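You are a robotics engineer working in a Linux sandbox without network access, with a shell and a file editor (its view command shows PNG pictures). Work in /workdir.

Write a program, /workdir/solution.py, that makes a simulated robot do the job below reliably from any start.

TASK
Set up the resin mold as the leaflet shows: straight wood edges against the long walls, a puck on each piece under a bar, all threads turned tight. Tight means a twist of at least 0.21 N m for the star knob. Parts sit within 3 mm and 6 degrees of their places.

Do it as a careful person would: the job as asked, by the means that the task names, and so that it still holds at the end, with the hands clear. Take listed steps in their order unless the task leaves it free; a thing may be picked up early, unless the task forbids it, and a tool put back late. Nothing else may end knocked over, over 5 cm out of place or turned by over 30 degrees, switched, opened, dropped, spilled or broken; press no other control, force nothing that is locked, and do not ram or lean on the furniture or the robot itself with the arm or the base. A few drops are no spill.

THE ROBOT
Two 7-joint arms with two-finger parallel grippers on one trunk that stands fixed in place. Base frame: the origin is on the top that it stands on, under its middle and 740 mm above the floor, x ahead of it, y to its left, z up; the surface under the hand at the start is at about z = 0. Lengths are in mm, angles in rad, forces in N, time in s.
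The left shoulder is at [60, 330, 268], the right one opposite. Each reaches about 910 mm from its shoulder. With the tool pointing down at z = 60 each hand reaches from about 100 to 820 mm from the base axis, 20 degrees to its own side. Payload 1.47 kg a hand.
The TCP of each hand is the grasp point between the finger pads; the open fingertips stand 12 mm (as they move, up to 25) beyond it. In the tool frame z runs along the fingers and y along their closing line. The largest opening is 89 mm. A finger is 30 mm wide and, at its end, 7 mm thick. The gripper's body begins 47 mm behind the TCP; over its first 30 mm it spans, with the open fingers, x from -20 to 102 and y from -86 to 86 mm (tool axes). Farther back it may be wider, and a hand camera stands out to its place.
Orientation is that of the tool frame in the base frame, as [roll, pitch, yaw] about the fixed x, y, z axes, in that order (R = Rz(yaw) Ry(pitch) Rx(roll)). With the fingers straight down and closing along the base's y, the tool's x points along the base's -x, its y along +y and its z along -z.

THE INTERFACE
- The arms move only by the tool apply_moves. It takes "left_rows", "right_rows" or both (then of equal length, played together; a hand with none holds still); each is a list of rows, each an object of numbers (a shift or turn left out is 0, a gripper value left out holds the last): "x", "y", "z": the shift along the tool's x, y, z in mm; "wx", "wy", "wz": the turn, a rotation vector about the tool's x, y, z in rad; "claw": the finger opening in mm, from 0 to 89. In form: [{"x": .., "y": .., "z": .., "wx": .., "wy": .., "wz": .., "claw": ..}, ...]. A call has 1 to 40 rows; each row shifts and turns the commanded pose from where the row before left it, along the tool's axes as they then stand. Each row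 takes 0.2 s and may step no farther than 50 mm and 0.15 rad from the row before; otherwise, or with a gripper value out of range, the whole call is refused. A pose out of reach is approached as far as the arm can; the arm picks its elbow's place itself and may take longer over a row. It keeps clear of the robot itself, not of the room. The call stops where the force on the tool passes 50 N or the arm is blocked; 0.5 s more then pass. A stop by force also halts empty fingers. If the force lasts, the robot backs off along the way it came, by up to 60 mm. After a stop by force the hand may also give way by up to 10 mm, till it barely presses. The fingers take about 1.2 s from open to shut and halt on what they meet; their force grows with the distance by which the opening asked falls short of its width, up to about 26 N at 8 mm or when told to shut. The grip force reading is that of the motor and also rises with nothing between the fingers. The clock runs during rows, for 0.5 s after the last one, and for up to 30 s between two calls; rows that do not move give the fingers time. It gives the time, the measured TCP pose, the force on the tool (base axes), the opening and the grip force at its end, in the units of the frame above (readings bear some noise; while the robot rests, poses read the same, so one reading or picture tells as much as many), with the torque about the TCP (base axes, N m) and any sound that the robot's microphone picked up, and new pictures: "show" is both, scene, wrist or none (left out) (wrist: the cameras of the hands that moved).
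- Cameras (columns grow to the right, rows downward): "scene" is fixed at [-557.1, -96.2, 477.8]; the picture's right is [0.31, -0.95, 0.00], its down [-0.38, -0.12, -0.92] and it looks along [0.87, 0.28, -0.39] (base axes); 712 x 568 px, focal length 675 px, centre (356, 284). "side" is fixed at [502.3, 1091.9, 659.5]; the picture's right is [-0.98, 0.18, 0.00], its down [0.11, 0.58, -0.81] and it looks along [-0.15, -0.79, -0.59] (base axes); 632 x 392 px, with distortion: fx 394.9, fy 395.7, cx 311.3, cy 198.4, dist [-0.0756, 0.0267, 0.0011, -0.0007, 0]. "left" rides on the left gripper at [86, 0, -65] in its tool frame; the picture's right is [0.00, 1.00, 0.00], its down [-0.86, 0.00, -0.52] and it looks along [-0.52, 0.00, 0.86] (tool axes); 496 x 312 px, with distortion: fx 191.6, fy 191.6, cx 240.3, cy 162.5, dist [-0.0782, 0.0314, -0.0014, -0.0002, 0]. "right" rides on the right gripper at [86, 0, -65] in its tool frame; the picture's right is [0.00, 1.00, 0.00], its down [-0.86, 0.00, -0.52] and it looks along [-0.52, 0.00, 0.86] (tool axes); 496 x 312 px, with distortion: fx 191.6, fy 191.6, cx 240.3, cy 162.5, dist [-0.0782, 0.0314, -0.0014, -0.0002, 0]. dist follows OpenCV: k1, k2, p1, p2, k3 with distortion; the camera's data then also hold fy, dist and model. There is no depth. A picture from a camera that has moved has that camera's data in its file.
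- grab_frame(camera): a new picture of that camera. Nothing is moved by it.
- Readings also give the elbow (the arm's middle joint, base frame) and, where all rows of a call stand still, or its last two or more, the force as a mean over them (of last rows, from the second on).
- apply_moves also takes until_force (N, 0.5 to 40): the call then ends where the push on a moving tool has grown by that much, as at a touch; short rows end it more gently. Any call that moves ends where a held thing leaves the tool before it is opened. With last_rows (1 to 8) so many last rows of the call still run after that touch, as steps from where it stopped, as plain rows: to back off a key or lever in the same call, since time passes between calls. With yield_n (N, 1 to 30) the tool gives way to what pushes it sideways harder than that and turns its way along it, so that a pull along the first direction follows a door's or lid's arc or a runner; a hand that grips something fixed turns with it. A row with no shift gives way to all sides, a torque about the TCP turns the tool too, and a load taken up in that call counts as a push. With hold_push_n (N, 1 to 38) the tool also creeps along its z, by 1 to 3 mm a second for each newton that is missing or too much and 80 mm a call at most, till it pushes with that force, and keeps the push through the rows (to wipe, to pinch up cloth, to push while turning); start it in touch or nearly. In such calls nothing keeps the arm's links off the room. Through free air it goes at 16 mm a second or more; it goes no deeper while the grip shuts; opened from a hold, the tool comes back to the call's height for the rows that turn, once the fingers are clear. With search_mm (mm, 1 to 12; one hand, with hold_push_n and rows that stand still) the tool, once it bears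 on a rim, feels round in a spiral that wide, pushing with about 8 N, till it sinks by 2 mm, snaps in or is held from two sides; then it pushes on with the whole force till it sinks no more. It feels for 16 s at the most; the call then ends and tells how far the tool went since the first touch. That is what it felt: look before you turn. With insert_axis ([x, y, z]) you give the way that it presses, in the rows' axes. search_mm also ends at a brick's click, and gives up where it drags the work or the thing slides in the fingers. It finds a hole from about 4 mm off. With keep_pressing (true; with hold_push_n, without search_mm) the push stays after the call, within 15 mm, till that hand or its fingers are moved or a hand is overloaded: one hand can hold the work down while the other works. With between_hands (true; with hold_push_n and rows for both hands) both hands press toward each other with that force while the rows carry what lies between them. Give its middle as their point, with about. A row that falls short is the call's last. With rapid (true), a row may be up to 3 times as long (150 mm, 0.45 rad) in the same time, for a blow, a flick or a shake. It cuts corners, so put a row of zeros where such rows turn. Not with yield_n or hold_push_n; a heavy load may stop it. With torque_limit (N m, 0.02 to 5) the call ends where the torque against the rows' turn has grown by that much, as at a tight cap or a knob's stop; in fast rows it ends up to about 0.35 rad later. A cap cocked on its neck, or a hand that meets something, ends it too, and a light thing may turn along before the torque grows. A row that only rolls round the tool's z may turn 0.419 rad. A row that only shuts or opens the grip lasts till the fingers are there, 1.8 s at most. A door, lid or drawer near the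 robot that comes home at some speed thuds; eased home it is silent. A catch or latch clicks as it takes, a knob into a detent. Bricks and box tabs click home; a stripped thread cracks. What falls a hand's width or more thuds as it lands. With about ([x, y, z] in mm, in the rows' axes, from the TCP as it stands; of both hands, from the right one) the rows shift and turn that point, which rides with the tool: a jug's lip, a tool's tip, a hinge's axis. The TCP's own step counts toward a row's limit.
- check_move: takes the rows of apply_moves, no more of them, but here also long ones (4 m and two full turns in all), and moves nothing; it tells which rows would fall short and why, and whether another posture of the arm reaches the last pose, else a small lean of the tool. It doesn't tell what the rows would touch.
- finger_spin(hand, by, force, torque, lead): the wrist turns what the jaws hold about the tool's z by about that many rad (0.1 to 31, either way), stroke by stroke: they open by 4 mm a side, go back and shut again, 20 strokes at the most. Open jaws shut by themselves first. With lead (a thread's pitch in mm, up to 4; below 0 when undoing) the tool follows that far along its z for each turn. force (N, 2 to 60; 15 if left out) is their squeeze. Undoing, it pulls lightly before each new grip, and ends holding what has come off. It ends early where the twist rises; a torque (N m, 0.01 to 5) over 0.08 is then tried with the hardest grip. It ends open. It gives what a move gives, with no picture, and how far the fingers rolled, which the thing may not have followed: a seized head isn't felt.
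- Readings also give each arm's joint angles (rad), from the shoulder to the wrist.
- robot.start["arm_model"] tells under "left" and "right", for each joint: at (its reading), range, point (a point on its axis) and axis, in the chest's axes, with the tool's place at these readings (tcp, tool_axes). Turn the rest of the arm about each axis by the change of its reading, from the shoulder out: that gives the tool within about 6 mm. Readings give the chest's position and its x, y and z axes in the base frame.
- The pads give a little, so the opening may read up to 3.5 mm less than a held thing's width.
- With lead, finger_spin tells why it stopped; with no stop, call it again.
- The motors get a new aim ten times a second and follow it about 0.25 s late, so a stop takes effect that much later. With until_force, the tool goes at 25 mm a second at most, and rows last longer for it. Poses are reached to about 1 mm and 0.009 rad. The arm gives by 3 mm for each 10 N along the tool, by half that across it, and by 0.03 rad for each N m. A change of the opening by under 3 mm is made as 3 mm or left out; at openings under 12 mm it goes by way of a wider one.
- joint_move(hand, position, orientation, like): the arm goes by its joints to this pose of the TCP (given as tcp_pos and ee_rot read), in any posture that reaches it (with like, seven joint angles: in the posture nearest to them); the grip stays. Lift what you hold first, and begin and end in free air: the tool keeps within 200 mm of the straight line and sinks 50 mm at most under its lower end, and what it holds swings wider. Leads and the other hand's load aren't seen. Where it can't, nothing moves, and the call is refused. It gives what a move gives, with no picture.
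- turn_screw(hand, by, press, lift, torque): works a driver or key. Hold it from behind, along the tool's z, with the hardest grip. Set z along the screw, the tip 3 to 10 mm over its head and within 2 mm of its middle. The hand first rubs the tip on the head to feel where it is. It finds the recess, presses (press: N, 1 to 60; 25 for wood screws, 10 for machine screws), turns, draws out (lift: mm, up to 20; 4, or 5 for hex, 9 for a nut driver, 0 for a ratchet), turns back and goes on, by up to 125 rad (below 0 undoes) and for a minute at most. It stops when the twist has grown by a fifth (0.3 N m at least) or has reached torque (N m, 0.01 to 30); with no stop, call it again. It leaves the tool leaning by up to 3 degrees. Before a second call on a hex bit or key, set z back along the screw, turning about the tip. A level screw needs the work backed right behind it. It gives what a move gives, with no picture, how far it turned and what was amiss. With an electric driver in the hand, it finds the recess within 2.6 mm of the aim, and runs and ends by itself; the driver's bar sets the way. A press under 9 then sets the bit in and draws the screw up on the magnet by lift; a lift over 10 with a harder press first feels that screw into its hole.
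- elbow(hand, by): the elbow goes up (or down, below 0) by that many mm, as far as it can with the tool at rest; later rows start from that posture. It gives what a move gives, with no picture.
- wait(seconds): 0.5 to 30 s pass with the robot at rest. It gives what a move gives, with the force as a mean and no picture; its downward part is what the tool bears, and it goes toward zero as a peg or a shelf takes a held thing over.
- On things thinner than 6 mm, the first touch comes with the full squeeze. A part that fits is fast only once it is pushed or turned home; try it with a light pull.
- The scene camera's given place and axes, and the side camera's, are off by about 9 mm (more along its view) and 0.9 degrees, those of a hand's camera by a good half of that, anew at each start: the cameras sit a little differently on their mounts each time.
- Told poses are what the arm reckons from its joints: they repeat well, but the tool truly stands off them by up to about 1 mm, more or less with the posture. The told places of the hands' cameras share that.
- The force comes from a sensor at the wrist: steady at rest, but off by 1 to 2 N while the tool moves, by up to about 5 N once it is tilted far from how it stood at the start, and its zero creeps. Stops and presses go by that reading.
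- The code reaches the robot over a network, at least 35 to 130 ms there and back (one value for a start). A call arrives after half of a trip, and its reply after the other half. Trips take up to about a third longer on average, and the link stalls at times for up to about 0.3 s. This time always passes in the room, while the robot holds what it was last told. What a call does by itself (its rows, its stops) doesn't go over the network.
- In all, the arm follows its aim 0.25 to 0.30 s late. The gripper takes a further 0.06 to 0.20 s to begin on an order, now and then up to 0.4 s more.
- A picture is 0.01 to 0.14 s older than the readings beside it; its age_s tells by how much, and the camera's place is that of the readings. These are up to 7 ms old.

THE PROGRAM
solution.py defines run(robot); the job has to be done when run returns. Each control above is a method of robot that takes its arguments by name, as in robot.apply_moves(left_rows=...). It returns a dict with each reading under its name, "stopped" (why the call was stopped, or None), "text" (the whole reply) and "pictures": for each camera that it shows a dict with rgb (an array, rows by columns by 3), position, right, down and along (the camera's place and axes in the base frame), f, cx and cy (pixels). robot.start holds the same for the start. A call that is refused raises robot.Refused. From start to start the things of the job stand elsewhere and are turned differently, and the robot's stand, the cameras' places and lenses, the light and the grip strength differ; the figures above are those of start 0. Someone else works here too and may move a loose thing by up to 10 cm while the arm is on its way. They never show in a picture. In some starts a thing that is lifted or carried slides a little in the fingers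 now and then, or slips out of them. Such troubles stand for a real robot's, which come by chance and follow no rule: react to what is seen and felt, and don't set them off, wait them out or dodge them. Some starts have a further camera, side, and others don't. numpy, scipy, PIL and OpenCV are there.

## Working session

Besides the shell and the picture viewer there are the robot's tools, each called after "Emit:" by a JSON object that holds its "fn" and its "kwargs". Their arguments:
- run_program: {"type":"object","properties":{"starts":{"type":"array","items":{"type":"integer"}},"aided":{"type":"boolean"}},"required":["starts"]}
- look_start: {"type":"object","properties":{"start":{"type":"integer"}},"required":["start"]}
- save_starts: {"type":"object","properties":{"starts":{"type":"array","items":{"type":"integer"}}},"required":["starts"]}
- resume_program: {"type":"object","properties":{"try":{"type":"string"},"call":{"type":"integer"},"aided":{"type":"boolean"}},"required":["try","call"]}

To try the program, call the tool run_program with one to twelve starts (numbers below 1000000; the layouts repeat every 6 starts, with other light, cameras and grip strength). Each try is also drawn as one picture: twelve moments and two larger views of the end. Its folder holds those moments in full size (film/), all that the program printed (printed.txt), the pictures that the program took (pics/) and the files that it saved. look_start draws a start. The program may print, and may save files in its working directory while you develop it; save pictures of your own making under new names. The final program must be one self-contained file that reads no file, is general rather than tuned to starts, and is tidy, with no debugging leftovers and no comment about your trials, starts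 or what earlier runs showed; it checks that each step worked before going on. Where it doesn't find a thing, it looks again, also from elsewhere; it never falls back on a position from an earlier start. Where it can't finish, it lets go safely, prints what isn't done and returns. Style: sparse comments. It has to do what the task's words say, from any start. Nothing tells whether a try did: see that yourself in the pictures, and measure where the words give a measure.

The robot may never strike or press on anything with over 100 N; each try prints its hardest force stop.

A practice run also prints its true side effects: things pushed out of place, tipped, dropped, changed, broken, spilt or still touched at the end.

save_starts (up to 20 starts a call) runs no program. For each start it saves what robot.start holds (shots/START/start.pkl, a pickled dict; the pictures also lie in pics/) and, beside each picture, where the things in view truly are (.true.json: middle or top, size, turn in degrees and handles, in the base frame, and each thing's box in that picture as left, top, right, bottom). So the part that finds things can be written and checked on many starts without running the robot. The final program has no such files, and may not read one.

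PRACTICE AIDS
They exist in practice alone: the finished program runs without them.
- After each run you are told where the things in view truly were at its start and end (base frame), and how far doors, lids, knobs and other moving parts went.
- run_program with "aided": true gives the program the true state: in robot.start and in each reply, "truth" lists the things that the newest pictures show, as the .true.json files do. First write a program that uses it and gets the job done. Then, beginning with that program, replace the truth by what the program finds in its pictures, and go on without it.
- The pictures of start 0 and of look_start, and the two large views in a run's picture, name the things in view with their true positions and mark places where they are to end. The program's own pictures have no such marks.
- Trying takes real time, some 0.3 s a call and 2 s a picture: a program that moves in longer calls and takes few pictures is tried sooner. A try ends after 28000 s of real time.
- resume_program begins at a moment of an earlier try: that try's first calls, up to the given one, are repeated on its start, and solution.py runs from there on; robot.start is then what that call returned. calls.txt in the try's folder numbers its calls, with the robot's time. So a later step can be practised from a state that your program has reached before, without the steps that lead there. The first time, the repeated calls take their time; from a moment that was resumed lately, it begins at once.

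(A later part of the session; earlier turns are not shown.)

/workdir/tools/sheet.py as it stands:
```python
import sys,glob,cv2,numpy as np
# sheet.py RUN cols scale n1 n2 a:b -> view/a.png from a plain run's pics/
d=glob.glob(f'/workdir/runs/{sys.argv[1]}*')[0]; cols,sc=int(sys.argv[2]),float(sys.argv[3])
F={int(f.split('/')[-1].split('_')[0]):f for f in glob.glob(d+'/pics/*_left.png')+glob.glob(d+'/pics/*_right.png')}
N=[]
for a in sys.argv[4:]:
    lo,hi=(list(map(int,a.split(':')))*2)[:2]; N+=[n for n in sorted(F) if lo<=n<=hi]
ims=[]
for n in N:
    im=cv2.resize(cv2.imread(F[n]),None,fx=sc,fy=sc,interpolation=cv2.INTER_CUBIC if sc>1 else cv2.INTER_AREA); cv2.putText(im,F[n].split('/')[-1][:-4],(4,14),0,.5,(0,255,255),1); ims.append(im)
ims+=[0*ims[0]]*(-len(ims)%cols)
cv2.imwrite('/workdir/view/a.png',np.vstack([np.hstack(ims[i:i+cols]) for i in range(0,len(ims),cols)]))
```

```bash
cd /workdir && wc -c src/m6_job.py && head -c 28000 src/m6_job.py
```

```text
44140 src/m6_job.py


# ---------------------------------------------------------------- grasps

THREAD = 6.5  # way of a knob from where its thread takes to its seat, in as many turns
TORQUES = (0.5, 0.5, 0.45, 0.4, 0.35)  # N m at the wrist; less is asked of fingers that slip over the lobes
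WOOD_GAP = 18.0  # room for a finger between a wall and a piece of wood
PUSH_GAP = 18.0  # from a part to the middle of the shut fingers, as they come down beside it
ENTRY = {LONG: STUD_TOP, CROSS: 55, WALNUT: 55, MAPLE: 55, PUCK: 55, BAR: STUD_TOP, KNOB: STUD_TOP}

# Per kind: offset of the best grip, heights of the fingertips above its underside, greatest tilt for fitting it.
GRIPS = {LONG: (0, (18, 27), 0.3), CROSS: (0, (18, 27), 0.3), WALNUT: (10, (11,), 0.3), MAPLE: (-10, (11,), 0.3),
         PUCK: (0, (3.5, 2), 0.6), BAR: (0, (2,), 0.3), KNOB: (0, (6,), 0)}


class Grasp:
    """A tool pose in a part's frame, with the sides of the part that are up when it is taken and when it is left."""

    def __init__(self, tips, width, play, cost, fits=False, up=Z, then=Z):
        self.pose = tips @ at(z=-reach_of_tips(width))
        self.width, self.opening = width, width + 2 * play
        self.cost, self.fits, self.up, self.then = cost, fits, up, then


def plain_grasps(kind):
    middle, lows, most_tilt = GRIPS[kind]
    offsets = np.array([0, -0.125, 0.125, -0.25, 0.25, -0.45, 0.45]) * kind.half[0] * (1 if kind.ways else 2.3)
    if kind in WOOD:
        offsets = np.r_[offsets[:3], np.array([-34, -20, 20, 34]) - middle]
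    flips = (0, np.pi) if kind.ways == 1 else (0,)
    tilts = (0, 0.26, 0.52, 0.75, -0.35, -0.52)
    for offset, flip, tilt, low, play in itertools.product(offsets, flips, tilts, lows, (6, 3)):
        y = kind.points[abs(kind.points[:, 0] - middle - offset) < 15, 1]
        tips = (middle + offset, (y.max() + y.min()) / 2, low + 15 * np.sin(abs(tilt)))
        if kind.ways or tips[2] - offset * np.tan(tilt) < kind.height - 3.5:
            cost = 4 * abs(offset) / kind.half[0] + 4 * abs(tilt) + (low != lows[0]) + (6 - play) / 3
            fits = 0 <= tilt <= most_tilt and abs(offset) <= 0.26 * kind.half[0]
            yield Grasp(tool_pose(tips, flip, tilt), np.ptp(y) + 2 * (kind is KNOB), play, cost, fits)


def quarter_turns(kind):
    """The sides that are up before and after each turn that rights a part. From side or back it goes on end first."""
    lying = [Y, -Y] * bool(kind.ways) + [-Z] * (not kind.reversible)
    pairs = []
    for pair in [(X, Z), (-X, Z), *itertools.product(lying, (X, -X))]:
        if not any(np.allclose(pair @ T[:3, :3], other) for other in pairs for T in kind.turns(True)):
            pairs.append(pair)
    return pairs


def toppled_grasp(kind, up, toward, then, lean, flip, shift, low):
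    """A grasp that leans from one side of a part toward another; None unless it holds and clears the table."""
    y, z = flip * np.cross(up, toward), -up * np.cos(lean) - toward * np.sin(lean)
    tips = kind.centre + shift * kind.half[0] * X + (18 - 2 * low) * z
    if up[0] and then[0]:
        tips = tips + up * max(0, kind.half[0] - 30)
    for side in (up, then):
        tips = tips + side * max(0, ((kind.skin - tips) @ side).min() + low + 15 * norm(np.cross(side, z)))
    T = frame(np.c_[np.cross(y, z), y, z], tips)
    P = apply(inv(T), kind.skin)
    P = P[(abs(P[:, 0]) < 15) & (P[:, 2] < 0)]
    pads = [P[s * P[:, 1] > (s * P[:, 1]).max() - 0.5] for s in (1, -1)] if len(P) else []
    depth = min((-pad[abs(pad[:, 0]) < 10, 2].min(initial=0) for pad in pads), default=0)
    if depth < 3.5:
        return None
    cost = 4 * abs(shift) + 3 * abs(lean - np.pi / 4 * (1 - up @ then)) + 12 / depth + (low - 2) / 5
    T = T @ at(y=(P[:, 1].max() + P[:, 1].min()) / 2)
    grasp = Grasp(T, np.ptp(P[:, 1]) + 2 * (kind is KNOB), 9 - low / 2, cost, False, up, then)
    balls = hand_balls(grasp.opening)
    C, r = apply(grasp.pose, balls[:, :3]), balls[:, 3]
    floor = min((C @ side - r).min() - (kind.skin @ side).min() for side in (up, then))
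    return grasp if floor > 0.5 and (kind.distance(C) - r)[r > 9].min() > 5 else None


def grasps(kind):
    """The plain grasps, and those that turn a toppled part by a quarter or carry it as it lies."""
    found = list(plain_grasps(kind))
    shifts = (0, -0.3, 0.3, -0.6, 0.6) if kind.ways else (0, -0.4, 0.4)
    for (up, toward), *options in itertools.product(quarter_turns(kind), (1, -1), shifts, (2, 7)):
        found += [toppled_grasp(kind, up, toward, toward, lean, *options) for lean in np.radians([15, 30, 45, 60, 75])]
        found += [toppled_grasp(kind, up, toward, up, lean, *options) for lean in (0, 0.35)]
    return sorted(filter(None, found), key=lambda g: g.cost)


def detour(up):
    """The cost of the turns that are still needed with that side up."""
    return 0 if up[2] > 0 else 15 if up[0] else 30


def pushes(part, heading):
    """Costs and tool poses in a part's frame that set the shut fingers behind it, to push it that way."""
    kind = part.kind
    P = apply(at(yaw=-heading) @ part.pose, kind.skin)
    (behind, _, bottom), (_, _, top) = P.min(0), P.max(0)
    steady = np.ptp(P[:, 0]) > 0.45 * (top - bottom) and not (kind.foot and upright(part.pose))
    for aside, flip, tilt in itertools.product((0, -6, 6, -11, 11), (1, -1), (0, 0.3, 0.52, -0.35, -0.52)):
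        tips = behind - PUSH_GAP, P[:, 1].mean() + aside, max(bottom, 0) + 3 + 15 * np.sin(abs(tilt))
        T = at(yaw=heading) @ tool_pose(tips, flip * np.pi / 2, tilt) @ at(z=-reach_of_tips(0))
        if steady and tips[2] < top - 4:
            yield 4 * abs(tilt) + abs(aside) / 5, inv(part.pose) @ T


def clearing(kind, pose, T):
    """How far a hand at T rises to carry a part in that pose clear of the rest, or to get clear of the part."""
    bottom, top = kind.span(pose)
    return max(HOVER - bottom, top + 45 - T[2, 3])


def finishing_grips(kind):
    """Costs and tool poses about a knob on its stud, or about a piece of wood together with its wall."""
    if kind is KNOB:
        return [(0, turn @ tool_pose((0, 0, 9 + reach_of_tips(31)), 0)) for turn in kind.turns()]
    return [(4 * tilt, tool_pose((GRIPS[kind][0], -LONG.half[1], 17 + 15 * np.sin(tilt)), flip, tilt)
             @ at(z=-reach_of_tips(OPEN))) for flip in (0, np.pi) for tilt in (0, 0.26)]


def sweep(q):
    """The postures of a wrist that turns a knob."""
    return [np.r_[q[:6], turn] for turn in np.linspace(-2.5, 2.5, 6)]


class Stop:
    """Where a hand takes or leaves a part: the part's pose and the arm's postures from above it down to it."""

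    def __init__(self, cost, pose, track, thing):
        self.cost, self.pose, self.track, self.thing = cost, pose, track, thing


def cheapest(stops):
    return min(filter(None, stops), key=lambda s: s.cost, default=None)


# ---------------------------------------------------------------- the job

class Job:
    def __init__(self, robot):
        self.robot = robot
        self.arms = [Arm(robot, name) for name in ("left", "right")]
        self.world = World([arm.chain.shoulder for arm in self.arms])
        for arm, other in zip(self.arms, self.arms[::-1]):
            arm.world, arm.other = self.world, other
        self.active = self.arms[0]
        self.views = []
        self.ways_in = {}
        self.way_back = None
        self.grasps = {kind: grasps(kind) for kind in GRIPS}

    # Getting about

    def parking(self, arm, postures, later=()):
        """Where the other arm may wait while this one goes through the postures, the best place first."""
        other = arm.other
        way = np.concatenate([np.linspace(a, b, 5) for a, b in zip([arm.q, *postures, *later], [*postures, *later])])
        Q = np.r_[other.q[None], other.parks()]
        moving = np.arange(len(Q)) > 0
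        outside = np.maximum(0, -self.world.lookup(self.world.inset, other.chain.frames(Q)[3], -200))
        needed, now = arm.apart(np.array(postures), Q), arm.apart(arm.q[None], Q)
        cost = (crowding(arm.apart(way, Q) / 3) + 2 * crowding(needed) + outside / 100
                + 0.3 * norm(Q - other.q) + (crowding(other.gap(Q, True)) + 1 + other.dread(Q)) * moving)
        return [Q[i] for i in np.argsort(cost) if needed[i] > 17 and (now[i] > 25 or not i)]

    def go(self, arm, postures, later=(), retreat=True):
        """Brings the arm to the first posture, with room for the rest and, if it can be had, for the later ones."""
        other, goal = arm.other, postures[0]
        for park in self.parking(arm, postures, later)[:4]:
            was, other.q = other.q, park
            possible = arm.route(goal)
            other.q = was
            if possible and ((park == was).all() or other.route(park)):
                other.travel(park)
                self.active = arm
                return arm.travel(goal)
        for park in self.parking(other, [other.q])[1:2] if retreat else ():
            arm.travel(park)
            return self.go(arm, postures, later, False)
        arm.shunned.append(goal)
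        raise Trouble(f"the {arm.name} arm finds no free way")

    def visit(self, options, parking=True):
        """Brings a hand to the cheapest of the (cost, arm, pose) options that it can reach."""
        least, best = np.inf, None
        for cost, arm, T in sorted(options, key=lambda o: o[0]):
            if cost > least - 0.5:
                break
            strain, track = arm.station([T], not parking) if arm.hand_gap(T, arm.opening) > 25 else (np.inf, None)
            if cost + strain < least and arm.gap(track, True, not parking)[0] > 20:
                cost += strain + (arm.intrusion(track) if parking else 0)
                least, best = (cost, (arm, track[0])) if cost < least else (least, best)
        if best is None:
            raise Trouble("there is no free pose to look from")
        arm, goal = best
        if parking:
            self.go(arm, [goal])
        else:
            arm.travel(goal)
        return arm

    # Looking

    def look_at(self, point, distance=280, arms=None, heading=None, unlike=()):
        options, point = [], lifted(point[:2], 10)
        seen = np.array([unit(point - view.pose[:3, 3]) for view in unlike]).reshape(-1, 3)
        for arm, yaw, tilt, far in itertools.product(
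                arms or self.arms, np.arange(12) * np.pi / 6, (0.5, 0.25, 0, -0.25), (1, 1.3)):
            R = tool_pose((0, 0, 0), yaw, tilt)
            camera = R @ CAMERA
            T = frame(R[:3, :3], point - camera[:3, 3] - far * distance * camera[:3, 2])
            aside = 0 if heading is None else 3 * (1 - np.cos(yaw - heading))
            alike = 10 * np.exp(10 * (seen @ camera[:3, 2] - 1)).sum()
            options.append((4 * (0.5 - tilt) + 4 * (far - 1) + aside + alike + (arm is not self.active), arm, T))
        return self.visit(options).look()

    def look_around(self, headings, spot):
        """Pictures from above everything, over table that has been seen."""
        for yaw, arm in itertools.product(headings, self.arms):
            self.world.map_table(self.views)
            side = np.sign(arm.chain.shoulder[1])
            places = grid((200, -80), (500, 400), 40).reshape(-1, 2)
            try:
                self.visit([(norm(p - spot) / 40, arm, tool_pose((p[0], side * p[1], 330), -side * yaw))
                            for p in places], parking=False)
            except Trouble:
                continue
            self.views.append(arm.look())

    def survey(self):
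        world = self.world
        for arm in self.arms:
            self.views.append(View(self.robot.start["pictures"][arm.name], arm))
            arm.claw(OPEN)
            if arm.pose[2, 3] < 325:
                arm.glide(raised(arm.pose, 330 - arm.pose[2, 3]))
        for spot in ((320, 160), (440, 80), (240, 280)):
            self.look_around(np.radians([150, 60, -30, -120]), spot)
            found = detect(self.views, BASE, ((-100, -900), (1000, 900)), lambda P: P[..., 2] < 0)
            if found and found[0][0] > 1.2:
                world.base = calibrate(self.views, found[0][1], self.arms)
                world.leaflet = find_leaflet(self.views, world.base)
                if world.leaflet is not None:
                    break
        else:
            raise Trouble("the base or the leaflet was not found")
        if world.base[:2, 1] @ world.leaflet[:2, 1] < 0:
            world.base = world.base @ at(yaw=np.pi)
        self.update_parts()
        for arm in self.arms:
            for k, distance in enumerate((215, 260, 215, 260)):
                heading = yaw_of(world.base) + k * np.pi / 2
                try:
                    self.views.append(self.look_at(world.base[:3, 3], distance, [arm], heading))
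                except Trouble:
                    continue
        world.base = calibrate(self.views, world.base, self.arms)
        for arm in self.arms:
            centre_on_fingers(self.views, arm)
        self.take_stock()
        world.map_fixtures()
        self.views = []

    def update_parts(self):
        """Keeps the parts that are certain, and seeks the others in the pictures at hand."""
        world = self.world
        world.parts = [p for p in world.parts if p.sure]
        world.map_table(self.views)
        inside = world.cells[world.inset > 0]
        hints = []
        for kind, slots in STEPS:
            missing = len(slots) - sum(p.kind is kind for p in world.parts)
            for score, T in detect(self.views, kind, (inside.min(0), inside.max(0)), world.taken) if missing else ():
                if missing and score > 0.9 and world.taken(apply(T, lifted(kind.inside, 1))).mean() < 0.15:
                    world.parts.append(self.settle(kind, T))
                    missing -= 1
                elif missing:
                    hints.append(T[:2, 3])
        world.map_clutter(self.views)
        return hints

    def settle(self, kind, T):
        """A detection refined in its best pictures."""
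        def quality(view):
            return view.closeness(T[:2, 3]) * np.prod(shares(view, kind, T))

        views = sorted(self.views, key=quality)[-3:]
        T = right_way_round(views, kind, T)
        return Part(kind, slide_pose(views, kind, T, (3, 2, 2))[0], quality(views[-1]) > 0.4)

    def take_stock(self):
        """Looks until every part has been seen from close by. Those not found are entered below the table."""
        world, tried = self.world, []
        for _ in range(30):
            hints = self.update_parts()
            missing = [kind for kind, slots in STEPS for _ in slots[sum(p.kind is kind for p in world.parts):]]
            doubtful = [p.pose[:2, 3] for p in world.parts if not p.sure]
            spots = doubtful + (hints + world.lookouts(world.base[:2, 3]) if missing else [])
            spots = [s for s in spots if all(norm(s - t) > 110 for t in tried)]
            if not spots:
                break
            group = [s for s in doubtful if norm(s - spots[0]) < 200]
            tried.append((spots[0] + np.mean(group + spots[:1], 0)) / 2)
            try:
                self.views.append(self.look_at(tried[-1]))
            except Trouble:
                continue
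        for part in world.parts:
            part.sure = True
        world.parts += [Part(kind, raised(world.base, -500), False) for kind in missing]

    def seek(self, part, effort):
        """Finds a part anew, however it lies: about its last place first, then further off."""
        world, kind, tried = self.world, part.kind, []
        part.slot, last = None, apply(part.pose, kind.centre)[:2]
        for spot in [last, *world.lookouts(last)]:
            if len(tried) == effort or any(norm(spot - t) < 150 for t in tried):
                continue
            tried.append(spot)
            views = []
            for _ in range(7):
                try:
                    views.append(self.look_at(spot, 225 + kind.half[0] / 2, unlike=views))
                except Trouble:
                    continue
                ballots = world.ballots(views[-4:], part, spot)
                places = densest(world.traces(ballots, spot), kind.half[0] + 10)
                log("traces", kind.name, spot, len(places))
                if len(places) > 5:
                    spot = places[:, :2].mean(0)
                elif len(views) > (len(tried) == 1):
                    break
                if len(places) > 5 and len(views) > 2:
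                    T = any_pose(ballots, kind, places, upright(part.pose), lambda S: -7 < world.clearance(part, S) < 5)
                    votes = votes_for(ballots, kind, T)
                    log("found", kind.name, apply(T, kind.centre), T[2, :3], yaw_of(T), votes)
                    if votes[0] > max(0.4, 0.68 * votes.sum()) and world.clearance(part, T) > -7:
                        part.pose, part.sure = right_way_round(views, kind, T), True
                        return

    # Planning

    def stop(self, arm, kind, grip, pose, opening, thing, skip, extra=()):
        """Plans the way down to a grip on a part at the pose; extra tool poses must be reached afterwards."""
        T, balls = pose @ grip, hand_balls(opening)
        if (norm(T[:2, 3] - arm.chain.shoulder[:2]) > 950 or (apply(T, balls[:, :3])[:, 2] < balls[:, 3]).any()
                or not len(arm.chain.postures(T, 40))):
            return None
        rise = clearing(kind, pose, T)
        gap = min(arm.hand_gap(above(T, h), opening, skip) for h in np.r_[0, 10, np.linspace(20, rise, 5)])
        if gap < 1 or arm.hand_gap(raised(T, rise), OPEN, skip) < 3:
            return None
        cost, track = arm.station([raised(T, rise), T, *extra])
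        if cost < np.inf:
            cost += max(0, 5 - gap) / 2 + arm.intrusion(track[::2])
        return Stop(cost, pose, track, thing) if cost < np.inf else None

    def take_stop(self, arm, grasp, parts):
        stops = []
        for part in parts:
            poses = part.pose @ np.array(part.kind.turns(True))
            level = poses[:, 2, :3] @ grasp.up
            stops += [self.stop(arm, part.kind, grasp.pose, pose, grasp.opening, part, (part,))
                      for pose in poses[level > max(0.6, level.max() - 0.05)]]
        return cheapest(stops)

    def leave_stop(self, arm, grasp, kind, slots, skip):
        """The best way to one of the slots; remembered until something moves."""
        if (arm, grasp) not in self.ways_in:
            self.ways_in[arm, grasp] = cheapest(
                self.stop(arm, kind, grasp.pose, self.world.base @ slot @ at(y=WOOD_GAP * (kind in WOOD)) @ turn,
                          grasp.width + 5, slot, skip) for slot in slots for turn in kind.turns())
        return self.ways_in[arm, grasp]

    def direct_plan(self, kind, parts, slots):
        """The cheapest way for one hand to take one of the parts straight to one of the slots."""
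        best = None
        for grasp, arm in itertools.product(self.grasps[kind], self.arms):
            if best and grasp.cost > best[0] - 4:
                break
            leave = grasp.fits and self.leave_stop(arm, grasp, kind, slots, parts)
            take = leave and self.take_stop(arm, grasp, parts)
            if take:
                cost = grasp.cost + take.cost + leave.cost + (arm is not self.active)
                if not best or cost < best[0]:
                    best = cost, arm, grasp, take, leave
        return best

    def onward_cost(self, part, pose, slots):
        """What the next move toward a slot would cost with the part in that pose; infinite where there is none."""
        was, part.pose = part.pose, pose
        if upright(pose):
            cost = (self.direct_plan(part.kind, [part], slots) or [np.inf])[0]
        else:
            turning = [g for g in self.grasps[part.kind] if not g.up @ g.then]
            cost = min((take[0] for take in itertools.islice(self.takes(turning, [part]), 3)), default=np.inf)
        part.pose = was
        return cost

    def takes(self, grasps, parts):
        for grasp, arm, part in itertools.product(grasps, self.arms, parts):
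            stop = self.take_stop(arm, grasp, [part])
            if stop:
                yield grasp.cost + stop.cost, arm, grasp, stop

    def free_spots(self, part, rest):
        """Poses on bare table with room for the hand all round, the handiest first."""
        world, size = self.world, np.ptp(apply(rest, part.kind.skin), axis=0)
        cells = world.cells[::3, ::3][(world.inset[::3, ::3] > 50) & (world.cells[::3, ::3, 0] > 60)]
        reach = np.array([norm(cells - s[:2]) for s in world.shoulders])
        cost = ((norm(cells - part.pose[:2, 3]) + norm(cells - world.base[:2, 3])) / 400
                + np.maximum(0, abs(reach - 470) - 170).sum(0) / 150)
        room = np.minimum(world.distance(lifted(world.cells, 5), (part,)), world.inset)
        spots = []
        for yaw in np.arange(0, 2 * np.pi, np.pi / 6) if part.kind.ways else [0]:
            outline = lifted(rim(rectangle(*size[:2]), 12)[0], 0) @ rz(yaw).T
            least = world.lookup(room, lifted(cells, 0)[:, None] + outline, 0).min(1)
            cramped = np.maximum(0, max(60, size[2] * 0.6) - least) / 30
            total = cost + cramped + 0.3 * (1 - np.cos(yaw - yaw_of(part.pose)))
            spots += [(c, at(*p, 0, yaw)) for c, p in zip(total[least > 28], cells[least > 28])]
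        return [T for _, T in sorted(spots, key=lambda s: s[0])]

    def fetch_plan(self, kind, parts, slots):
        """A way to move or turn one of the parts onto a spot from which it can go on."""
        spots, tries, best = {}, Counter(), None
        takes = sorted(self.takes(self.grasps[kind], parts), key=lambda t: t[0] + detour(t[2].then))
        for cost, arm, grasp, take in takes:
            part, rest, tested = take.thing, kind.rest(grasp.then), []
            key, cost = (part, *grasp.then), cost + detour(grasp.then)
            tries[key] += 1
            if key not in spots:
                spots[key] = self.free_spots(part, rest)
            for spot in spots[key][:600] if tries[key] <= max(4, 12 / len(parts)) else ():
                if len(tested) == 4 or (best and cost > best[0] - 9.5):
                    break
                if any(norm(between(spot, T) * [1, 1, 1, 0, 0, 60]) < 70 for T in tested):
                    continue
                leave = cheapest(self.stop(arm, kind, grasp.pose, spot @ turn @ rest, grasp.opening, None, (part,))
                                 for turn in kind.turns())
                if leave:
                    tested.append(spot)
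                    total = cost + leave.cost + self.onward_cost(part, leave.pose, slots)
                    if total < (best[0] if best else np.inf):
                        best = total, arm, grasp, take, leave
        return best

    def push_plan(self, kind, parts, slots):
        """A way to push one of the parts along the table to where a hand has room to take it."""
        world, hand_gap, shifts = self.world, self.active.hand_gap, []
        turns = np.linspace(0, 2 * np.pi, 4 if kind.ways else 16, endpoint=False)
        for part, turn, length in itertools.product(parts, turns, (30, 60, 90)):
            heading = yaw_of(part.pose) + turn
            shift = length * rz(heading)[:, 0]
            P = apply(part.pose, kind.skin[:400]) + np.linspace(0, 1, 9)[:, None, None] * shift
            room = np.minimum(world.distance(P, (part,)), world.lookup(world.inset, P, 0)).min(1)
            if room.min() > min(room[0], 6) - 4:
                futile = sum(norm(p - part.pose[:3, 3]) < 15 and way @ unit(shift) > 0.85 for p, way in part.pushed)
                gain = min(room[-1], 30) + min(world.body_distance(P[-1]).min(), 90) / 2 - 40 * futile
                shifts.append((gain, part, heading, shift))
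        plans = []
        for gain, part, heading, shift in sorted(shifts, key=lambda s: -s[0]):
            options, stroke = [], shift + (PUSH_GAP - 10) * unit(shift)
            for (cost, grip), arm in itertools.product(pushes(part, heading), self.arms):
                way = [at(*stroke * t) @ part.pose @ grip for t in (0, 0.25, 0.5, 0.75, 1)]
                if min(hand_gap(T, 0, (part,)) for T in way) > 2:
                    stop = self.stop(arm, kind, grip, part.pose, 0, part, (part,), [way[-1], raised(way[-1], HOVER)])
                    options += [(cost + stop.cost - gain / 5, arm, grip, stop, stroke)] if stop else []
            if options:
                plans.append(min(options, key=lambda o: o[0]))
                if self.onward_cost(part, at(*shift) @ part.pose, slots) < np.inf:
                    return plans[-1]
            if len(plans) == 6:
                break
        return min(plans, key=lambda o: o[0], default=None)

    # Handling

    def confirm(self, part, view):
        """Measures a loose part anew; anything unexpected is trouble."""
        kind = part.kind
        T, count = slide_pose([view], kind, part.pose, (8, 4, 2, 2))
        part.sure = count >= 10 and borne_out(view, kind, T, count)
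        if not part.sure:
            raise Trouble(f"the {kind.name} is not where it was")
        part.pose = T
        return T

    def approach(self, arm, grip, opening, stop, later=()):
        """Brings the hand close over a loose part, with the opening given; returns the grip's pose on the part."""
        part = stop.thing
        turn = inv(part.pose) @ stop.pose
        self.go(arm, stop.track, later)
        if arm.opening < OPEN - 4:
            arm.claw(OPEN)
        view = arm.look()
        with arm.at_risk(stop.track[0]):
            T = self.confirm(part, view) @ turn @ grip
        if right_way_round([view], part.kind, part.pose) is not part.pose:
            part.pose = part.pose @ at(yaw=np.pi)
            raise Trouble(f"the {part.kind.name} lies the other way round")
        arm.claw(opening)
        with arm.at_risk(stop.track[0]):
            if not arm.reaches(above(T, 50), T):
                raise Trouble(f"the {arm.name} hand does not get down to the {part.kind.name}")
            arm.glide(above(T, 50), above(T, 36))
        return T

    def take(self, arm, grasp, stop, later):
        part = stop.thing
        turn = inv(part.pose) @ stop.pose
        self.approach(arm, grasp.pose, grasp.opening, stop, later)
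        with arm.at_risk(stop.track[0]):
            T = self.confirm(part, arm.look()) @ turn @ grasp.pose
            if arm.hand_gap(T, grasp.opening, (part,)) < 0:
                raise Trouble(f"there is no room for the fingers beside the {part.kind.name}")
            part.sure = False
            arm.glide(above(T, 28), T, size=4, until_force=6)
            arm.claw(0)
            if not -4.5 < arm.opening - grasp.width < 2.5:
                raise Trouble(f"the {part.kind.name} was not gripped")
        part.pose, part.sure = part.pose @ turn, True
        arm.held, arm.in_hand, arm.grip = part, inv(grasp.pose), arm.opening
        self.way_back = grasp, Stop(0, part.pose, stop.track, None)
        arm.glide(raised(T, 10), raised(T, clearing(part.kind, part.pose, T)), size=(5, 25))

    def push(self, arm, grip, stop, stroke):
        part = stop.thing
        T = self.approach(arm, grip, 0, stop)
        part.sure = False
        part.pushed.append((part.pose[:3, 3], unit(stroke)))
        with arm.at_risk(stop.track[0]):
            arm.glide(T, size=4, until_force=6)
            part.pose = at(*stroke) @ part.pose
            arm.glide(at(*stroke) @ T, size=4, until_force=10)
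            arm.glide(at(*-8 * unit(stroke)) @ arm.aim)
            arm.rise()
            arm.claw(OPEN)

    def measure_held(self, arm, view):
        """Corrects the held part's pose in the hand: slightly, unless the picture shows that it slid.

        Returns the count of matching points.
        """
        kind, expected = arm.held.kind, view.tool @ arm.in_hand
        turns = np.r_[1, 1, 1, np.full(3, bool(kind.ways))]
        axes = expected if abs(arm.in_hand[1, 2]) <
```

```bash
cd /workdir && tail -c +27700 src/m6_job.py
```

```text
pose in the hand: slightly, unless the picture shows that it slid.

        Returns the count of matching points.
        """
        kind, expected = arm.held.kind, view.tool @ arm.in_hand
        turns = np.r_[1, 1, 1, np.full(3, bool(kind.ways))]
        axes = expected if abs(arm.in_hand[1, 2]) < 0.7 else expected @ frame(kind.rest(Y)[:3, :3], kind.centre)
        firm, loose = turns * [0.5, 0.4, 0.3, 0.002, 0.002, 0.004], turns * [3, 0.5, 3, 0.004, 0.05, 0.008]
        T, count = fit_pose([view], kind, expected, firm, (3, 2, 2), "all", axes)
        slid, more = fit_pose([view], kind, expected, loose, (12, 6, 3, 2), "all", axes)
        log("held", between(expected, T), count, between(expected, slid), more)
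        moved = more > 1.3 * count + 3 and (kind.ways or norm(between(expected, slid)) > 2)
        arm.in_hand = inv(view.tool) @ (slid if moved else T)
        return max(count, more)

    def measure_mold(self, view, guesses=()):
        """Refits the base and what sits loosely on its studs, also from guesses at a new place.

        Tells whether the picture bears the result out.
        """
        world = self.world
        walls = [p for p in world.parts if p.kind in (LONG, BAR) and p.slot is not None]

        def fit(base, slack, reaches):
            def model(y):
                T = base @ twist(y[:6])
                poses = [T @ p.slot @ at(dx, dy, 0, turn) for p, (dx, dy, turn) in zip(walls, y[6:].reshape(-1, 3))]
                return [(view, view.pose, pose) for pose in (T, *poses)]

            sigma = [slack, slack, 0.5, 0.001, 0.001, 0.01 * slack] + [0.4, 0.4, 0.005] * len(walls)
            return (base, *robust_fit(model, len(sigma), [BASE] + [p.kind for p in walls], sigma, reaches, "top"))

        fits = [fit(world.base, 1, (6, 3, 2))] + [fit(T, 8, (12, 8, 4, 2)) for T in guesses]
        base, x, spread, count = max(fits, key=lambda f: f[3])
        log("base", between(world.base, base @ twist(x[:6])), count, spread[:2], *[f[3] for f in fits[:len(guesses) * 9]])
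        if count < 40 or spread[:2].max() > 0.93:
            return False
        world.move_base(base @ at(x[0], x[1], 0, x[5]))
        for wall, (dx, dy, turn) in zip(walls, x[6:].reshape(-1, 3)):
            wall.pose = world.base @ wall.slot @ at(dx, dy, 0, turn)
        return True

    def place_of(self, kind, slot):
        """Where a slot is now; cross walls and wood go by the long walls."""
        T = self.world.base @ slot
        if kind not in (CROSS, *WOOD):
            return T
        ends = [apply(p.pose @ inv(p.slot), np.array([slot[0, 3], p.slot[1, 3], 0]))
                for p in self.world.parts if p.kind is LONG]
        left, right = sorted(apply(inv(self.world.base), np.array(ends)).tolist(), key=lambda p: -p[1])
        x, y, _ = np.add(left, right) / 2
        return self.world.base @ at(x, y, 0, (right[0] - left[0]) / 136) @ at(-slot[0, 3]) @ slot

    def set_down(self, arm, grasp, stop):
        """Sets the held part down where the stop says, off the mold's slots."""
        part = arm.held
        self.go(arm, stop.track)
        self.measure_held(arm, arm.look())
        T = stop.pose @ inv(arm.in_hand)
        with arm.at_risk(stop.track[0]):
            if not arm.reaches(raised(T, 12), T):
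                raise Trouble(f"the {arm.name} hand does not get down with the {part.kind.name}")
            arm.move(raised(T, 16), size=5, until_force=6)
            if self.lower(arm, T) > 25:
                raise Trouble(f"something is in the way of the {part.kind.name}")
        part.pose, arm.held = stop.pose, None
        arm.claw(grasp.opening)
        self.confirm(part, self.step_back(arm, part))

    def fit(self, arm, grasp, stop):
        """Lowers the held part into its slot; where it does not go in, feels round for the place."""
        part, slot = arm.held, stop.thing
        kind, offset = part.kind, inv(self.world.base @ slot) @ stop.pose
        entry, screwing = ENTRY[kind] - stop.pose[2, 3], kind is KNOB
        postures = [*stop.track, *(sweep(stop.track[-1]) if screwing else ())]
        self.go(arm, postures)
        matches = []
        for attempt, nudge in enumerate([(0, 0), (0, 0), *circle(1.2, 6), *circle(2.2, 8)]):
            view = arm.look()
            matches.append(self.measure_held(arm, view))
            if attempt > 1 and kind.ways and matches[-1] < 0.6 * matches[1]:
                raise Trouble(f"the {kind.name} has turned in the fingers")
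            if not self.measure_mold(view) and not attempt:
                self.find_mold(arm)
                self.go(arm, postures)
            goal = self.place_of(kind, slot) @ offset
            T = goal @ at(*nudge) @ inv(arm.in_hand)
            log("off", between(raised(T, arm.pose[2, 3] - T[2, 3]), arm.pose))
            with arm.at_risk(stop.track[0]):
                if not attempt and not arm.reaches(raised(T, entry + 12), T):
                    raise Trouble(f"the {arm.name} hand does not get down with the {kind.name}")
            arm.move(raised(T, entry + 12), raised(T, entry + 4), size=(5, 2), until_force=6)
            if attempt:
                if self.lower(arm, raised(T, THREAD * screwing)) < (3.5 if screwing else 10):
                    break
                arm.glide(raised(arm.aim, T[2, 3] + entry + 12 - arm.aim[2, 3]), size=8)
        else:
            raise Trouble(f"the {kind.name} did not go in")
        part.pose, part.slot, arm.held = goal, slot, None
        if screwing:
            self.tighten(arm)
        else:
            arm.claw(grasp.width + 5)
        self.inspect(arm, part, kind not in WOOD)

    def step_back(self, arm, part):
        """Rises from a part that was let go, and looks at it."""
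        arm.glide(raised(arm.aim, 10), raised(arm.aim, clearing(part.kind, part.pose, arm.aim)), size=(5, 25))
        return arm.look()

    def inspect(self, arm, part, finished):
        """Measures whether a part that was let go on the mold sits where it should."""
        kind, view = part.kind, self.step_back(arm, part)
        self.measure_mold(view)
        place, turns = self.place_of(kind, part.slot), bool(kind.ways)
        guess = place if finished else part.pose
        T, count = fit_pose([view], kind, guess, [2, 2, 0, 0, 0, 0.03 * turns], (6, 3, 2))
        high = between(guess, fit_pose([view], kind, guess, [1, 1, 3, 0, 0.03, 0.03 * turns], (6, 3, 2), "all")[0])
        off = between(place, T)
        log("free z", high)
        log("left at", off, count, np.array(shares(view, kind, T)))
        part.sure = kind is KNOB or borne_out(view, kind, T, count)
        if not part.sure:
            raise Trouble(f"the {kind.name} is not where it was left")
        # Studs and grooves set the place of the rest, provided that they are down.
        aside = norm(off[:2]) if kind is PUCK else off[1] if kind in WOOD else 0
        error = max(aside, high[2] + abs(high[4]) * kind.half[0] / 2 - 1.5) - 0.4 * part.misfits
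        part.done = finished and error < 1.8
        part.pose = place if part.done else T
        if finished and not part.done:
            part.misfits += 1
            log("misfit", error)
            if kind not in (KNOB, *WOOD):
                part.slot = None

    def lower(self, arm, T):
        """Goes down as long as a light push gets it further; tells how far above T it ends."""
        for force in (5, 8, 10):
            drop = arm.aim[2, 3] - T[2, 3]
            marks = [max(drop - 8, 6), 6, -6] if drop > 6 else [-6]
            arm.move(*[raised(arm.aim, h - drop) for h in marks], size=(1.2, 4, 1.5)[-len(marks):], until_force=force)
            left = arm.pose[2, 3] - T[2, 3]
            log("left", left)
            if left < 2 or left > drop - 0.6 or (left < 10 and force > 5):
                break
        return left

    def finish(self, part):
        """Presses a piece of wood against its wall, or takes hold of a knob again to tighten it."""
        kind, mold = part.kind, [p for p in self.world.parts if p.slot is not None]
        place = self.place_of(kind, part.slot)
        options = [(cost + (arm is not self.active), arm, grip, self.stop(arm, kind, grip, place, OPEN, part, mold))
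                   for arm in self.arms for cost, grip in finishing_grips(kind)]
        options = [(cost + stop.cost, arm, grip, stop) for cost, arm, grip, stop in options if stop]
        if not options:
            raise Trouble(f"no hand gets to the {kind.name} on the mold")
        arm, grip, stop = min(options, key=lambda o: o[0])[1:]
        postures = [*stop.track, *(sweep(stop.track[-1]) if kind is KNOB else ())]
        self.go(arm, postures)
        arm.claw(OPEN if kind in WOOD else 45)
        if not self.measure_mold(arm.look()):
            self.find_mold(arm)
            self.go(arm, postures)
        place = self.place_of(kind, part.slot)
        T = place @ grip
        with arm.at_risk(stop.track[0]):
            if kind is KNOB:
                self.retighten(arm, T)
            else:
                part.sure = False
                self.pinch(arm, T, between(place, part.pose)[1] * place[:3, 1], kind)
        self.inspect(arm, part, True)

    def pinch(self, arm, T, gap, kind):
        """Sets one finger behind a piece of wood and one outside its wall, and shuts the gap between the two."""
        span = 2 * kind.half[1] + 2 * LONG.half[1]
        start = at(*unit(gap) * max(0, norm(gap) + 3 - (OPEN - span) / 2)) @ T
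        arm.glide(raised(start, 55))
        arm.glide(start, size=4, until_force=6)
        arm.move(T, size=2, until_force=10)
        arm.claw(0)
        log("pinch", arm.opening - span)
        if not -4.5 < arm.opening - span < 1:
            raise Trouble(f"the {kind.name} does not lie against its wall")
        arm.claw(span + 6)

    def retighten(self, arm, T):
        arm.glide(raised(T, 30))
        arm.glide(T, size=4, until_force=6)
        arm.read(arm.call("finger_spin", hand=arm.name, by=-2, lead=-1.0))
        arm.claw(0)
        self.tighten(arm)

    def tighten(self, arm):
        """Runs the knob down in long strokes of the wrist, then turns it tight."""
        step, way = np.pi / 8, arm.chain.sign[6]
        for _ in range(int(2.5 * THREAD)):
            count = int((2.5 - way * arm.q[6]) / step)
            if count > 0 and arm.rows([{"wz": step}] * count, torque_limit=0.1)["stopped"]:
                break
            count = int((2.5 + way * arm.q[6]) / step) // 2 * 2
            arm.rows([{"claw": 40.0}, {"z": count / 16}] + [{"wz": -step}] * count + [{"claw": 0.0}, {}])
            log("stroke", arm.pose[:3, 3], arm.q[6], arm.opening)
        for torque in TORQUES:
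            reply = arm.read(arm.call("finger_spin", hand=arm.name, by=12, torque=torque, lead=1.0))
            log("spin", arm.pose[:3, 3], reply["stopped"], reply.get("fingers rolled"))
            if "torque asked" in str(reply["stopped"]):
                return
        raise Trouble("the star knob did not get tight")

    def advance(self, kind, slots):
        """Moves one part of the kind onward; those that lie astray come first."""
        parts = [p for p in self.world.parts if p.kind is kind and not p.done]
        for part in parts:
            if not part.sure:
                self.retrieve(part, slots)
            if part.slot is not None:
                return self.finish(part)
        astray = [p for p in parts if p.pose[2, 3] > 5 or not upright(p.pose)]
        groups = [group for group in (astray, [p for p in parts if p not in astray]) if group]
        for group in groups:
            self.ways_in = {}
            plan = self.direct_plan(kind, group, slots)
            if not plan and any(self.ways_in.values()):
                plan = self.fetch_plan(kind, group, slots)
            if plan:
                arm, grasp, take, leave = plan[1:]
                log(kind.name, arm.name, take.pose[:2, 3].round(), "->", leave.pose[:2, 3].round(), "slot" if leave.thing is not None else "spot", round(grasp.cost, 1), round(take.cost, 1), round(leave.cost, 1), take.track[-1], leave.track[-1], *[grasp.up, grasp.then, grasp.pose[:3, 2], grasp.pose[:3, 3]] * (not grasp.fits))
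                self.take(arm, grasp, take, leave.track[[0, -1]])
                return (self.set_down if leave.thing is None else self.fit)(arm, grasp, leave)
        plan = any(self.ways_in.values()) and self.push_plan(kind, parts, slots)
        if plan:
            log("push plan", plan[0], plan[1].name, plan[3].pose[:2, 3], plan[4][:2], plan[3].track[-1])
            return self.push(*plan[1:])
        for arm in self.arms:
            arm.shunned.clear()
        for part in parts:
            part.sure = False
        raise Trouble(f"no hand can bring a {kind.name} to its place")

    def retrieve(self, part, slots):
        """Seeks a part all over the table. Wood that lies in its compartment is left there."""
        self.seek(part, 30)
        if not part.sure:
            raise Trouble(f"a {part.kind.name} was not found")
        for slot in slots if part.kind in WOOD else ():
            off = between(self.place_of(part.kind, slot), part.pose)
            if (abs(off - [0, 11, 0, 0, 0, 0]) < [5, 14, 5, 0.2, 0.1, 0.15]).all():
                part.slot = slot

    def find_mold(self, arm=None):
        """Seeks the mold about its last place. For an arm that is about to work on it, a new place is trouble."""
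        world, was = self.world, self.world.base
        view = self.look_at(was[:3, 3], 330, arm and [arm])
        found = detect([view], BASE, (was[:2, 3] - 290, was[:2, 3] + 290), lambda P: P[..., 2] < 0, "solid")
        self.measure_mold(view, [was] + [T @ at(yaw=np.pi * (T[:2, 0] @ was[:2, 0] < 0)) for _, T in found[:1]])
        if arm and norm(between(was, world.base) * [1, 1, 1, 0, 0, 100]) > 4:
            raise Trouble("the base was moved")

    def recover(self, kind):
        """Puts back what is held, lifts the hand clear, and checks on the mold and on other parts near the hand."""
        arm = self.active
        if arm.held:
            arm.rise()
            self.set_down(arm, *self.way_back)
        near = arm.pose[:2, 3]
        arm.claw(min(OPEN, arm.opening + 5))
        arm.rise()
        arm.claw(OPEN)
        self.find_mold()
        view = self.look_at(near)
        neighbours = [p for p in self.world.parts if p.sure and p.slot is None and norm(p.pose[:2, 3] - near) < 220]
        for part in neighbours:
            seen, matching = shares(view, part.kind, part.pose)
            part.sure = seen < 0.5 or matching > 0.7
        for part in neighbours:
            if not part.sure and part.kind is not kind:
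                self.seek(part, 1)

    def open_slots(self, slots):
        return [s for s in slots if not any(p.slot is s and p.done for p in self.world.parts)]

    def work(self):
        troubled = False
        for kind, slots in STEPS:
            for arm in self.arms:
                arm.shunned.clear()
            for _ in range(4 * len(slots) + 8):
                if not self.open_slots(slots):
                    break
                try:
                    if troubled:
                        self.recover(kind)
                    troubled = False
                    log("@")
                    self.advance(kind, self.open_slots(slots))
                except FAULTS as trouble:
                    log("trouble", trouble)
                    print(f"Trying again: {trouble}")
                    troubled = True
            if self.open_slots(slots):
                raise Trouble(f"a {kind.name} could not be fitted")

    def let_go(self):
        """Sets down what is still held, right where it is, and takes the hand clear."""
        arm = self.active
        if arm.held:
            arm.move(raised(arm.aim, -arm.held.kind.span(arm.aim @ arm.in_hand)[0] - 5), size=4, until_force=5)
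            arm.held = None
        arm.claw(min(OPEN, arm.opening + 5))
        arm.rise()


def run(robot):
    job = Job(robot)
    try:
        job.survey()
        job.work()
    except FAULTS as trouble:
        print(f"Stopped: {trouble}")
    try:
        job.let_go()
    except Trouble as trouble:
        print(f"The hand may not be clear: {trouble}")
    missing = [f"{len(job.open_slots(slots))} x {kind.name}" for kind, slots in STEPS if job.open_slots(slots)]
    print("Not done: " + ", ".join(missing) if missing else "The mold is set up.")
```

```bash
cd /workdir && ls runs/036_start102/pics | grep png | tr '\n' ' ' | cut -c1-2500; echo; head -5 runs/036_start102/calls.txt; grep -n -i "left the tool\|thud" runs/036_start102/calls.txt | head
```

```text
000_left.png 000_right.png 000_scene.png 000_side.png 006_left.png 009_right.png 012_left.png 014_right.png 017_left.png 019_right.png 022_left.png 024_right.png 027_left.png 029_left.png 032_left.png 034_left.png 039_right.png 042_right.png 044_right.png 047_right.png 050_left.png 053_left.png 057_left.png 060_left.png 066_left.png 070_left.png 074_left.png 081_left.png 084_left.png 090_left.png 093_left.png 098_left.png 1001_left.png 1006_left.png 1009_left.png 1013_left.png 1019_left.png 1024_left.png 1028_left.png 1036_left.png 1042_left.png 1047_left.png 1054_left.png 1056_left.png 1058_left.png 1060_left.png 1062_left.png 1064_left.png 1066_left.png 1069_left.png 106_left.png 1071_left.png 1073_left.png 1075_left.png 1077_left.png 1079_left.png 1081_left.png 1084_left.png 1086_left.png 1088_left.png 108_left.png 1090_left.png 1092_left.png 1094_left.png 1097_left.png 1099_left.png 1101_left.png 1103_left.png 1105_left.png 1107_left.png 1109_left.png 1111_left.png 1113_left.png 1115_left.png 1117_left.png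 1119_left.png 111_left.png 1121_left.png 1123_left.png 1125_left.png 1127_left.png 1129_left.png 1131_left.png 1133_left.png 1135_left.png 1137_left.png 1139_left.png 113_left.png 1141_left.png 1143_left.png 1145_left.png 1147_left.png 1149_left.png 1152_left.png 1154_left.png 1156_left.png 1158_left.png 115_left.png 1161_left.png 1165_left.png 1170_left.png 1173_left.png 1177_left.png 1182_left.png 1187_left.png 118_left.png 1191_left.png 1199_left.png 1205_left.png 1211_left.png 1218_left.png 1220_left.png 1222_left.png 1224_left.png 1226_left.png 1228_left.png 122_left.png 1230_left.png 1233_left.png 1235_left.png 1237_left.png 1239_left.png 1241_left.png 1243_left.png 1245_left.png 1248_left.png 1250_left.png 1252_left.png 1254_left.png 1256_left.png 1258_left.png 1260_left.png 1262_left.png 1264_left.png 1266_left.png 1269_left.png 1271_left.png 1273_left.png 1275_left.png 1277_left.png 1279_left.png 1281_left.png 1283_left.png 1285_left.png 1287_left.png 1289_left.png 128_left.png 1291_left.png 1293_left.png 1295_left.png 1297_left.png 1299_left.png 1301_left.png 1303_left.png 1305_left.png 1307_left.png 1309_left.png 1311_left.png 1313_left.png 1315_left.png 1317_left.png 1319_left.png 1321_left.png 1324_left.png 1328_left.png 1333_left.png 1336_left.png 1340_left.png 1346_left.png 1351_left.png 1355_left.png 135_left.png 1362_left.png 1368_left.png 1373_left.png 1379_left.png 1381_left.png 1383_left.png 1385_left.png 1387_left.png 1389_left.p

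1 2.4 s apply_moves
2 3.4 s apply_moves
3 4.4 s apply_moves
4 10.6 s joint_move
5 11.4 s apply_moves
```

```bash
cd /workdir && ls runs/036_start102/pics | grep png | sed 's/_left.png/L/;s/_right.png/R/' | sort -n | awk '$1+0>170 && $1+0<480' | tr '\n' ' '; echo; sed -n '215,300p' runs/036_start102/calls.txt | awk '{printf "%s:%s:%s  ",$1,$2,substr($4,1,5)}'; python tools/sheet.py 036_start102 4 0.7 225:330
```

```text
174L 177L 182L 188L 193L 199L 205L 209L 213L 215L 217L 220L 222L 224L 229L 234L 237L 244L 247L 251L 258L 264L 269L 273L 280L 288L 292L 296L 304L 306L 308L 310L 312L 316L 320L 326L 332L 336L 340L 346L 353L 356L 360L 365L 368L 374L 377L 381L 389L 391L 393L 396L 398L 400L 402L 404L 406L 410L 412L 414L 416L 418L 420L 422L 426L 428L 430L 432L 434L 436L 438L 441L 443L 445L 447L 449L 451L 453L 455L 457L 460L 462L 464L 466L 468L 470L 472L 474L 476L 479L 
215:462.0:apply  216:462.8:apply  217:465.5:apply  218:467.1:apply  219:469.3:apply  220:471.3:joint  221:473.1:joint  222:473.9:apply  223:474.1:check  224:478.3:apply  225:481.7:apply  226:483.2:apply  227:485.0:apply  228:485.9:apply  229:495.4:joint  230:497.7:joint  231:499.4:apply  232:500.2:apply  233:502.3:apply  234:502.4:check  235:503.9:apply  236:504.7:apply  237:507.6:apply  238:509.0:apply  239:511.0:apply  240:513.9:joint  241:516.3:joint  242:518.4:joint  243:519.2:apply  244:519.3:check  245:523.5:apply  246:526.7:apply  247:528.4:apply  248:529.6:apply  249:531.7:apply  250:532.5:apply  251:534.4:joint  252:536.2:joint  253:538.2:apply  254:539.1:apply  255:541.1:apply  256:541.2:check  257:542.7:apply  258:543.5:apply  259:546.2:apply  260:547.8:apply  261:550.0:apply  262:551.2:apply  263:553.4:apply  264:555.0:joint  265:555.9:apply  266:558.0:joint  267:558.8:apply  268:559.9:joint  269:560.8:apply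  270:562.9:joint  271:563.7:apply  272:567.9:joint  273:568.8:apply  274:579.3:joint  275:581.9:joint  276:582.8:apply  277:584.2:apply  278:584.3:check  279:585.8:apply  280:586.6:apply  281:589.1:apply  282:590.5:apply  283:592.4:apply  284:595.3:joint  285:597.2:joint  286:598.0:apply  287:598.2:check  288:602.5:apply  289:606.1:apply  290:607.9:apply  291:609.9:apply  292:610.8:apply  293:621.9:joint  294:623.6:apply  295:624.4:apply  296:626.3:apply  297:626.4:check  298:627.8:apply  299:628.7:apply  300:631.5:apply  
```

View /workdir/view/a.png

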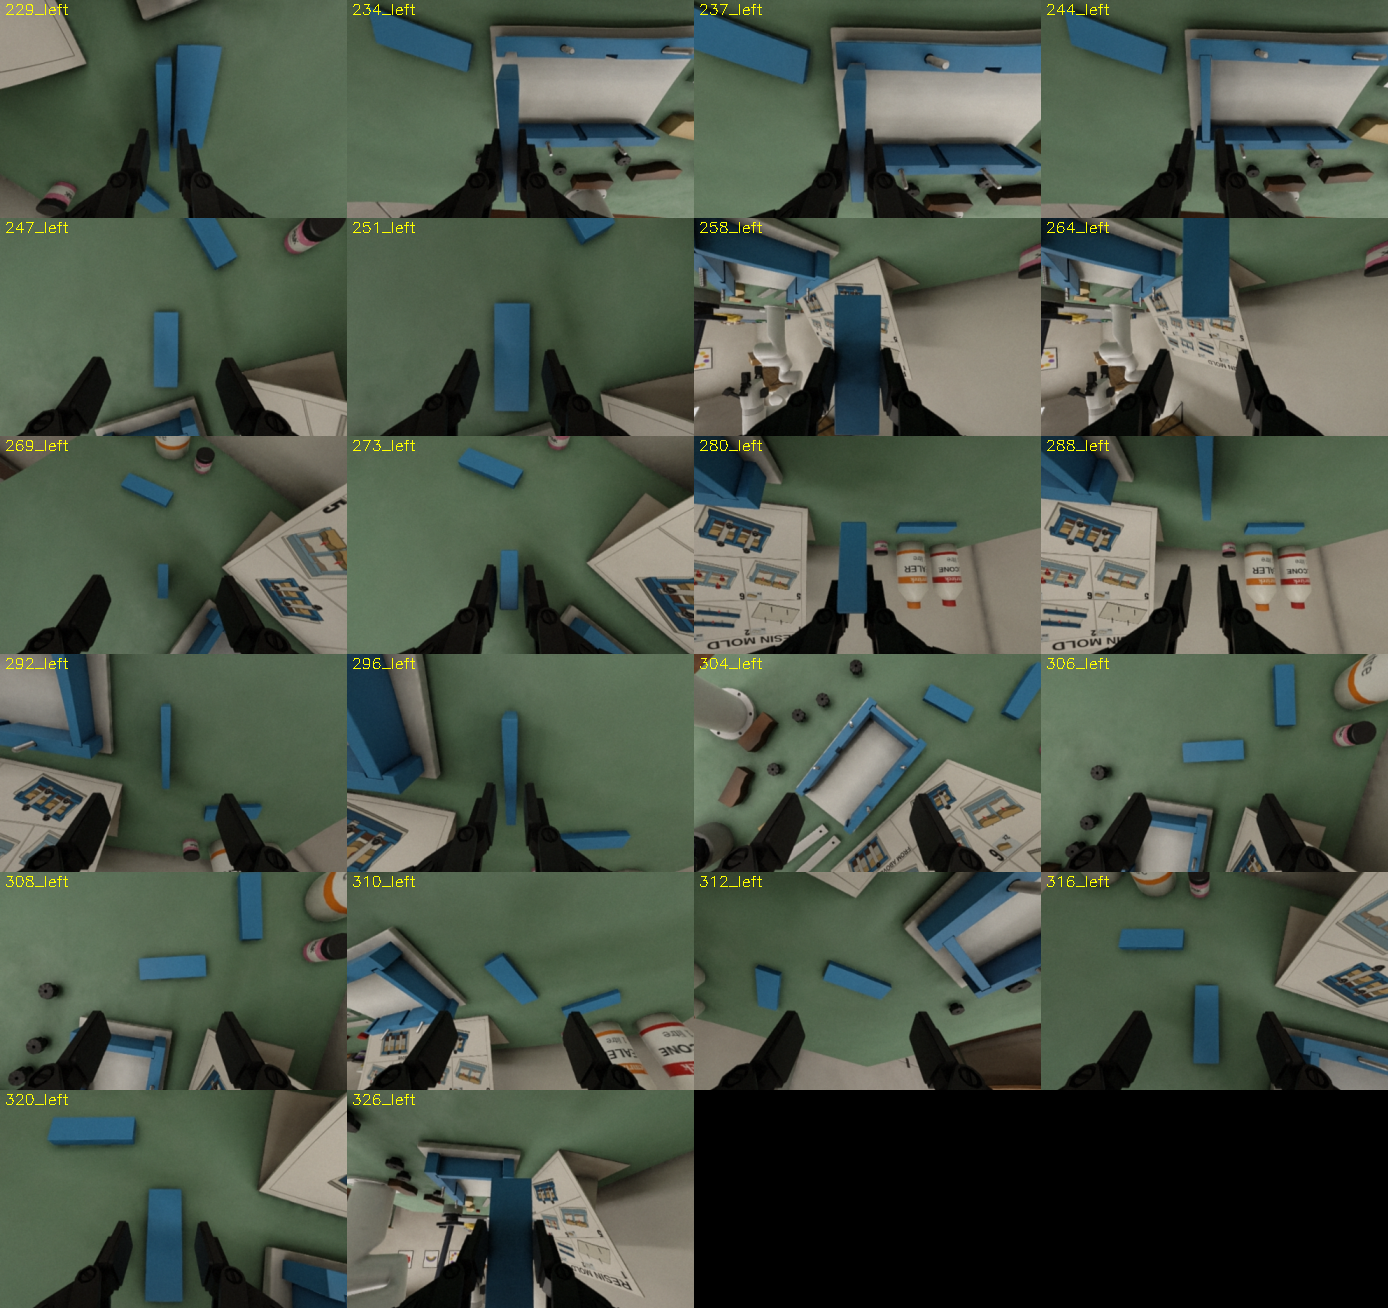

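```bash
cd /workdir && python tools/sheet.py 036_start102 5 0.56 160:224 389:412 && cp view/a.png view/b.png
```

```text
(no output)
```

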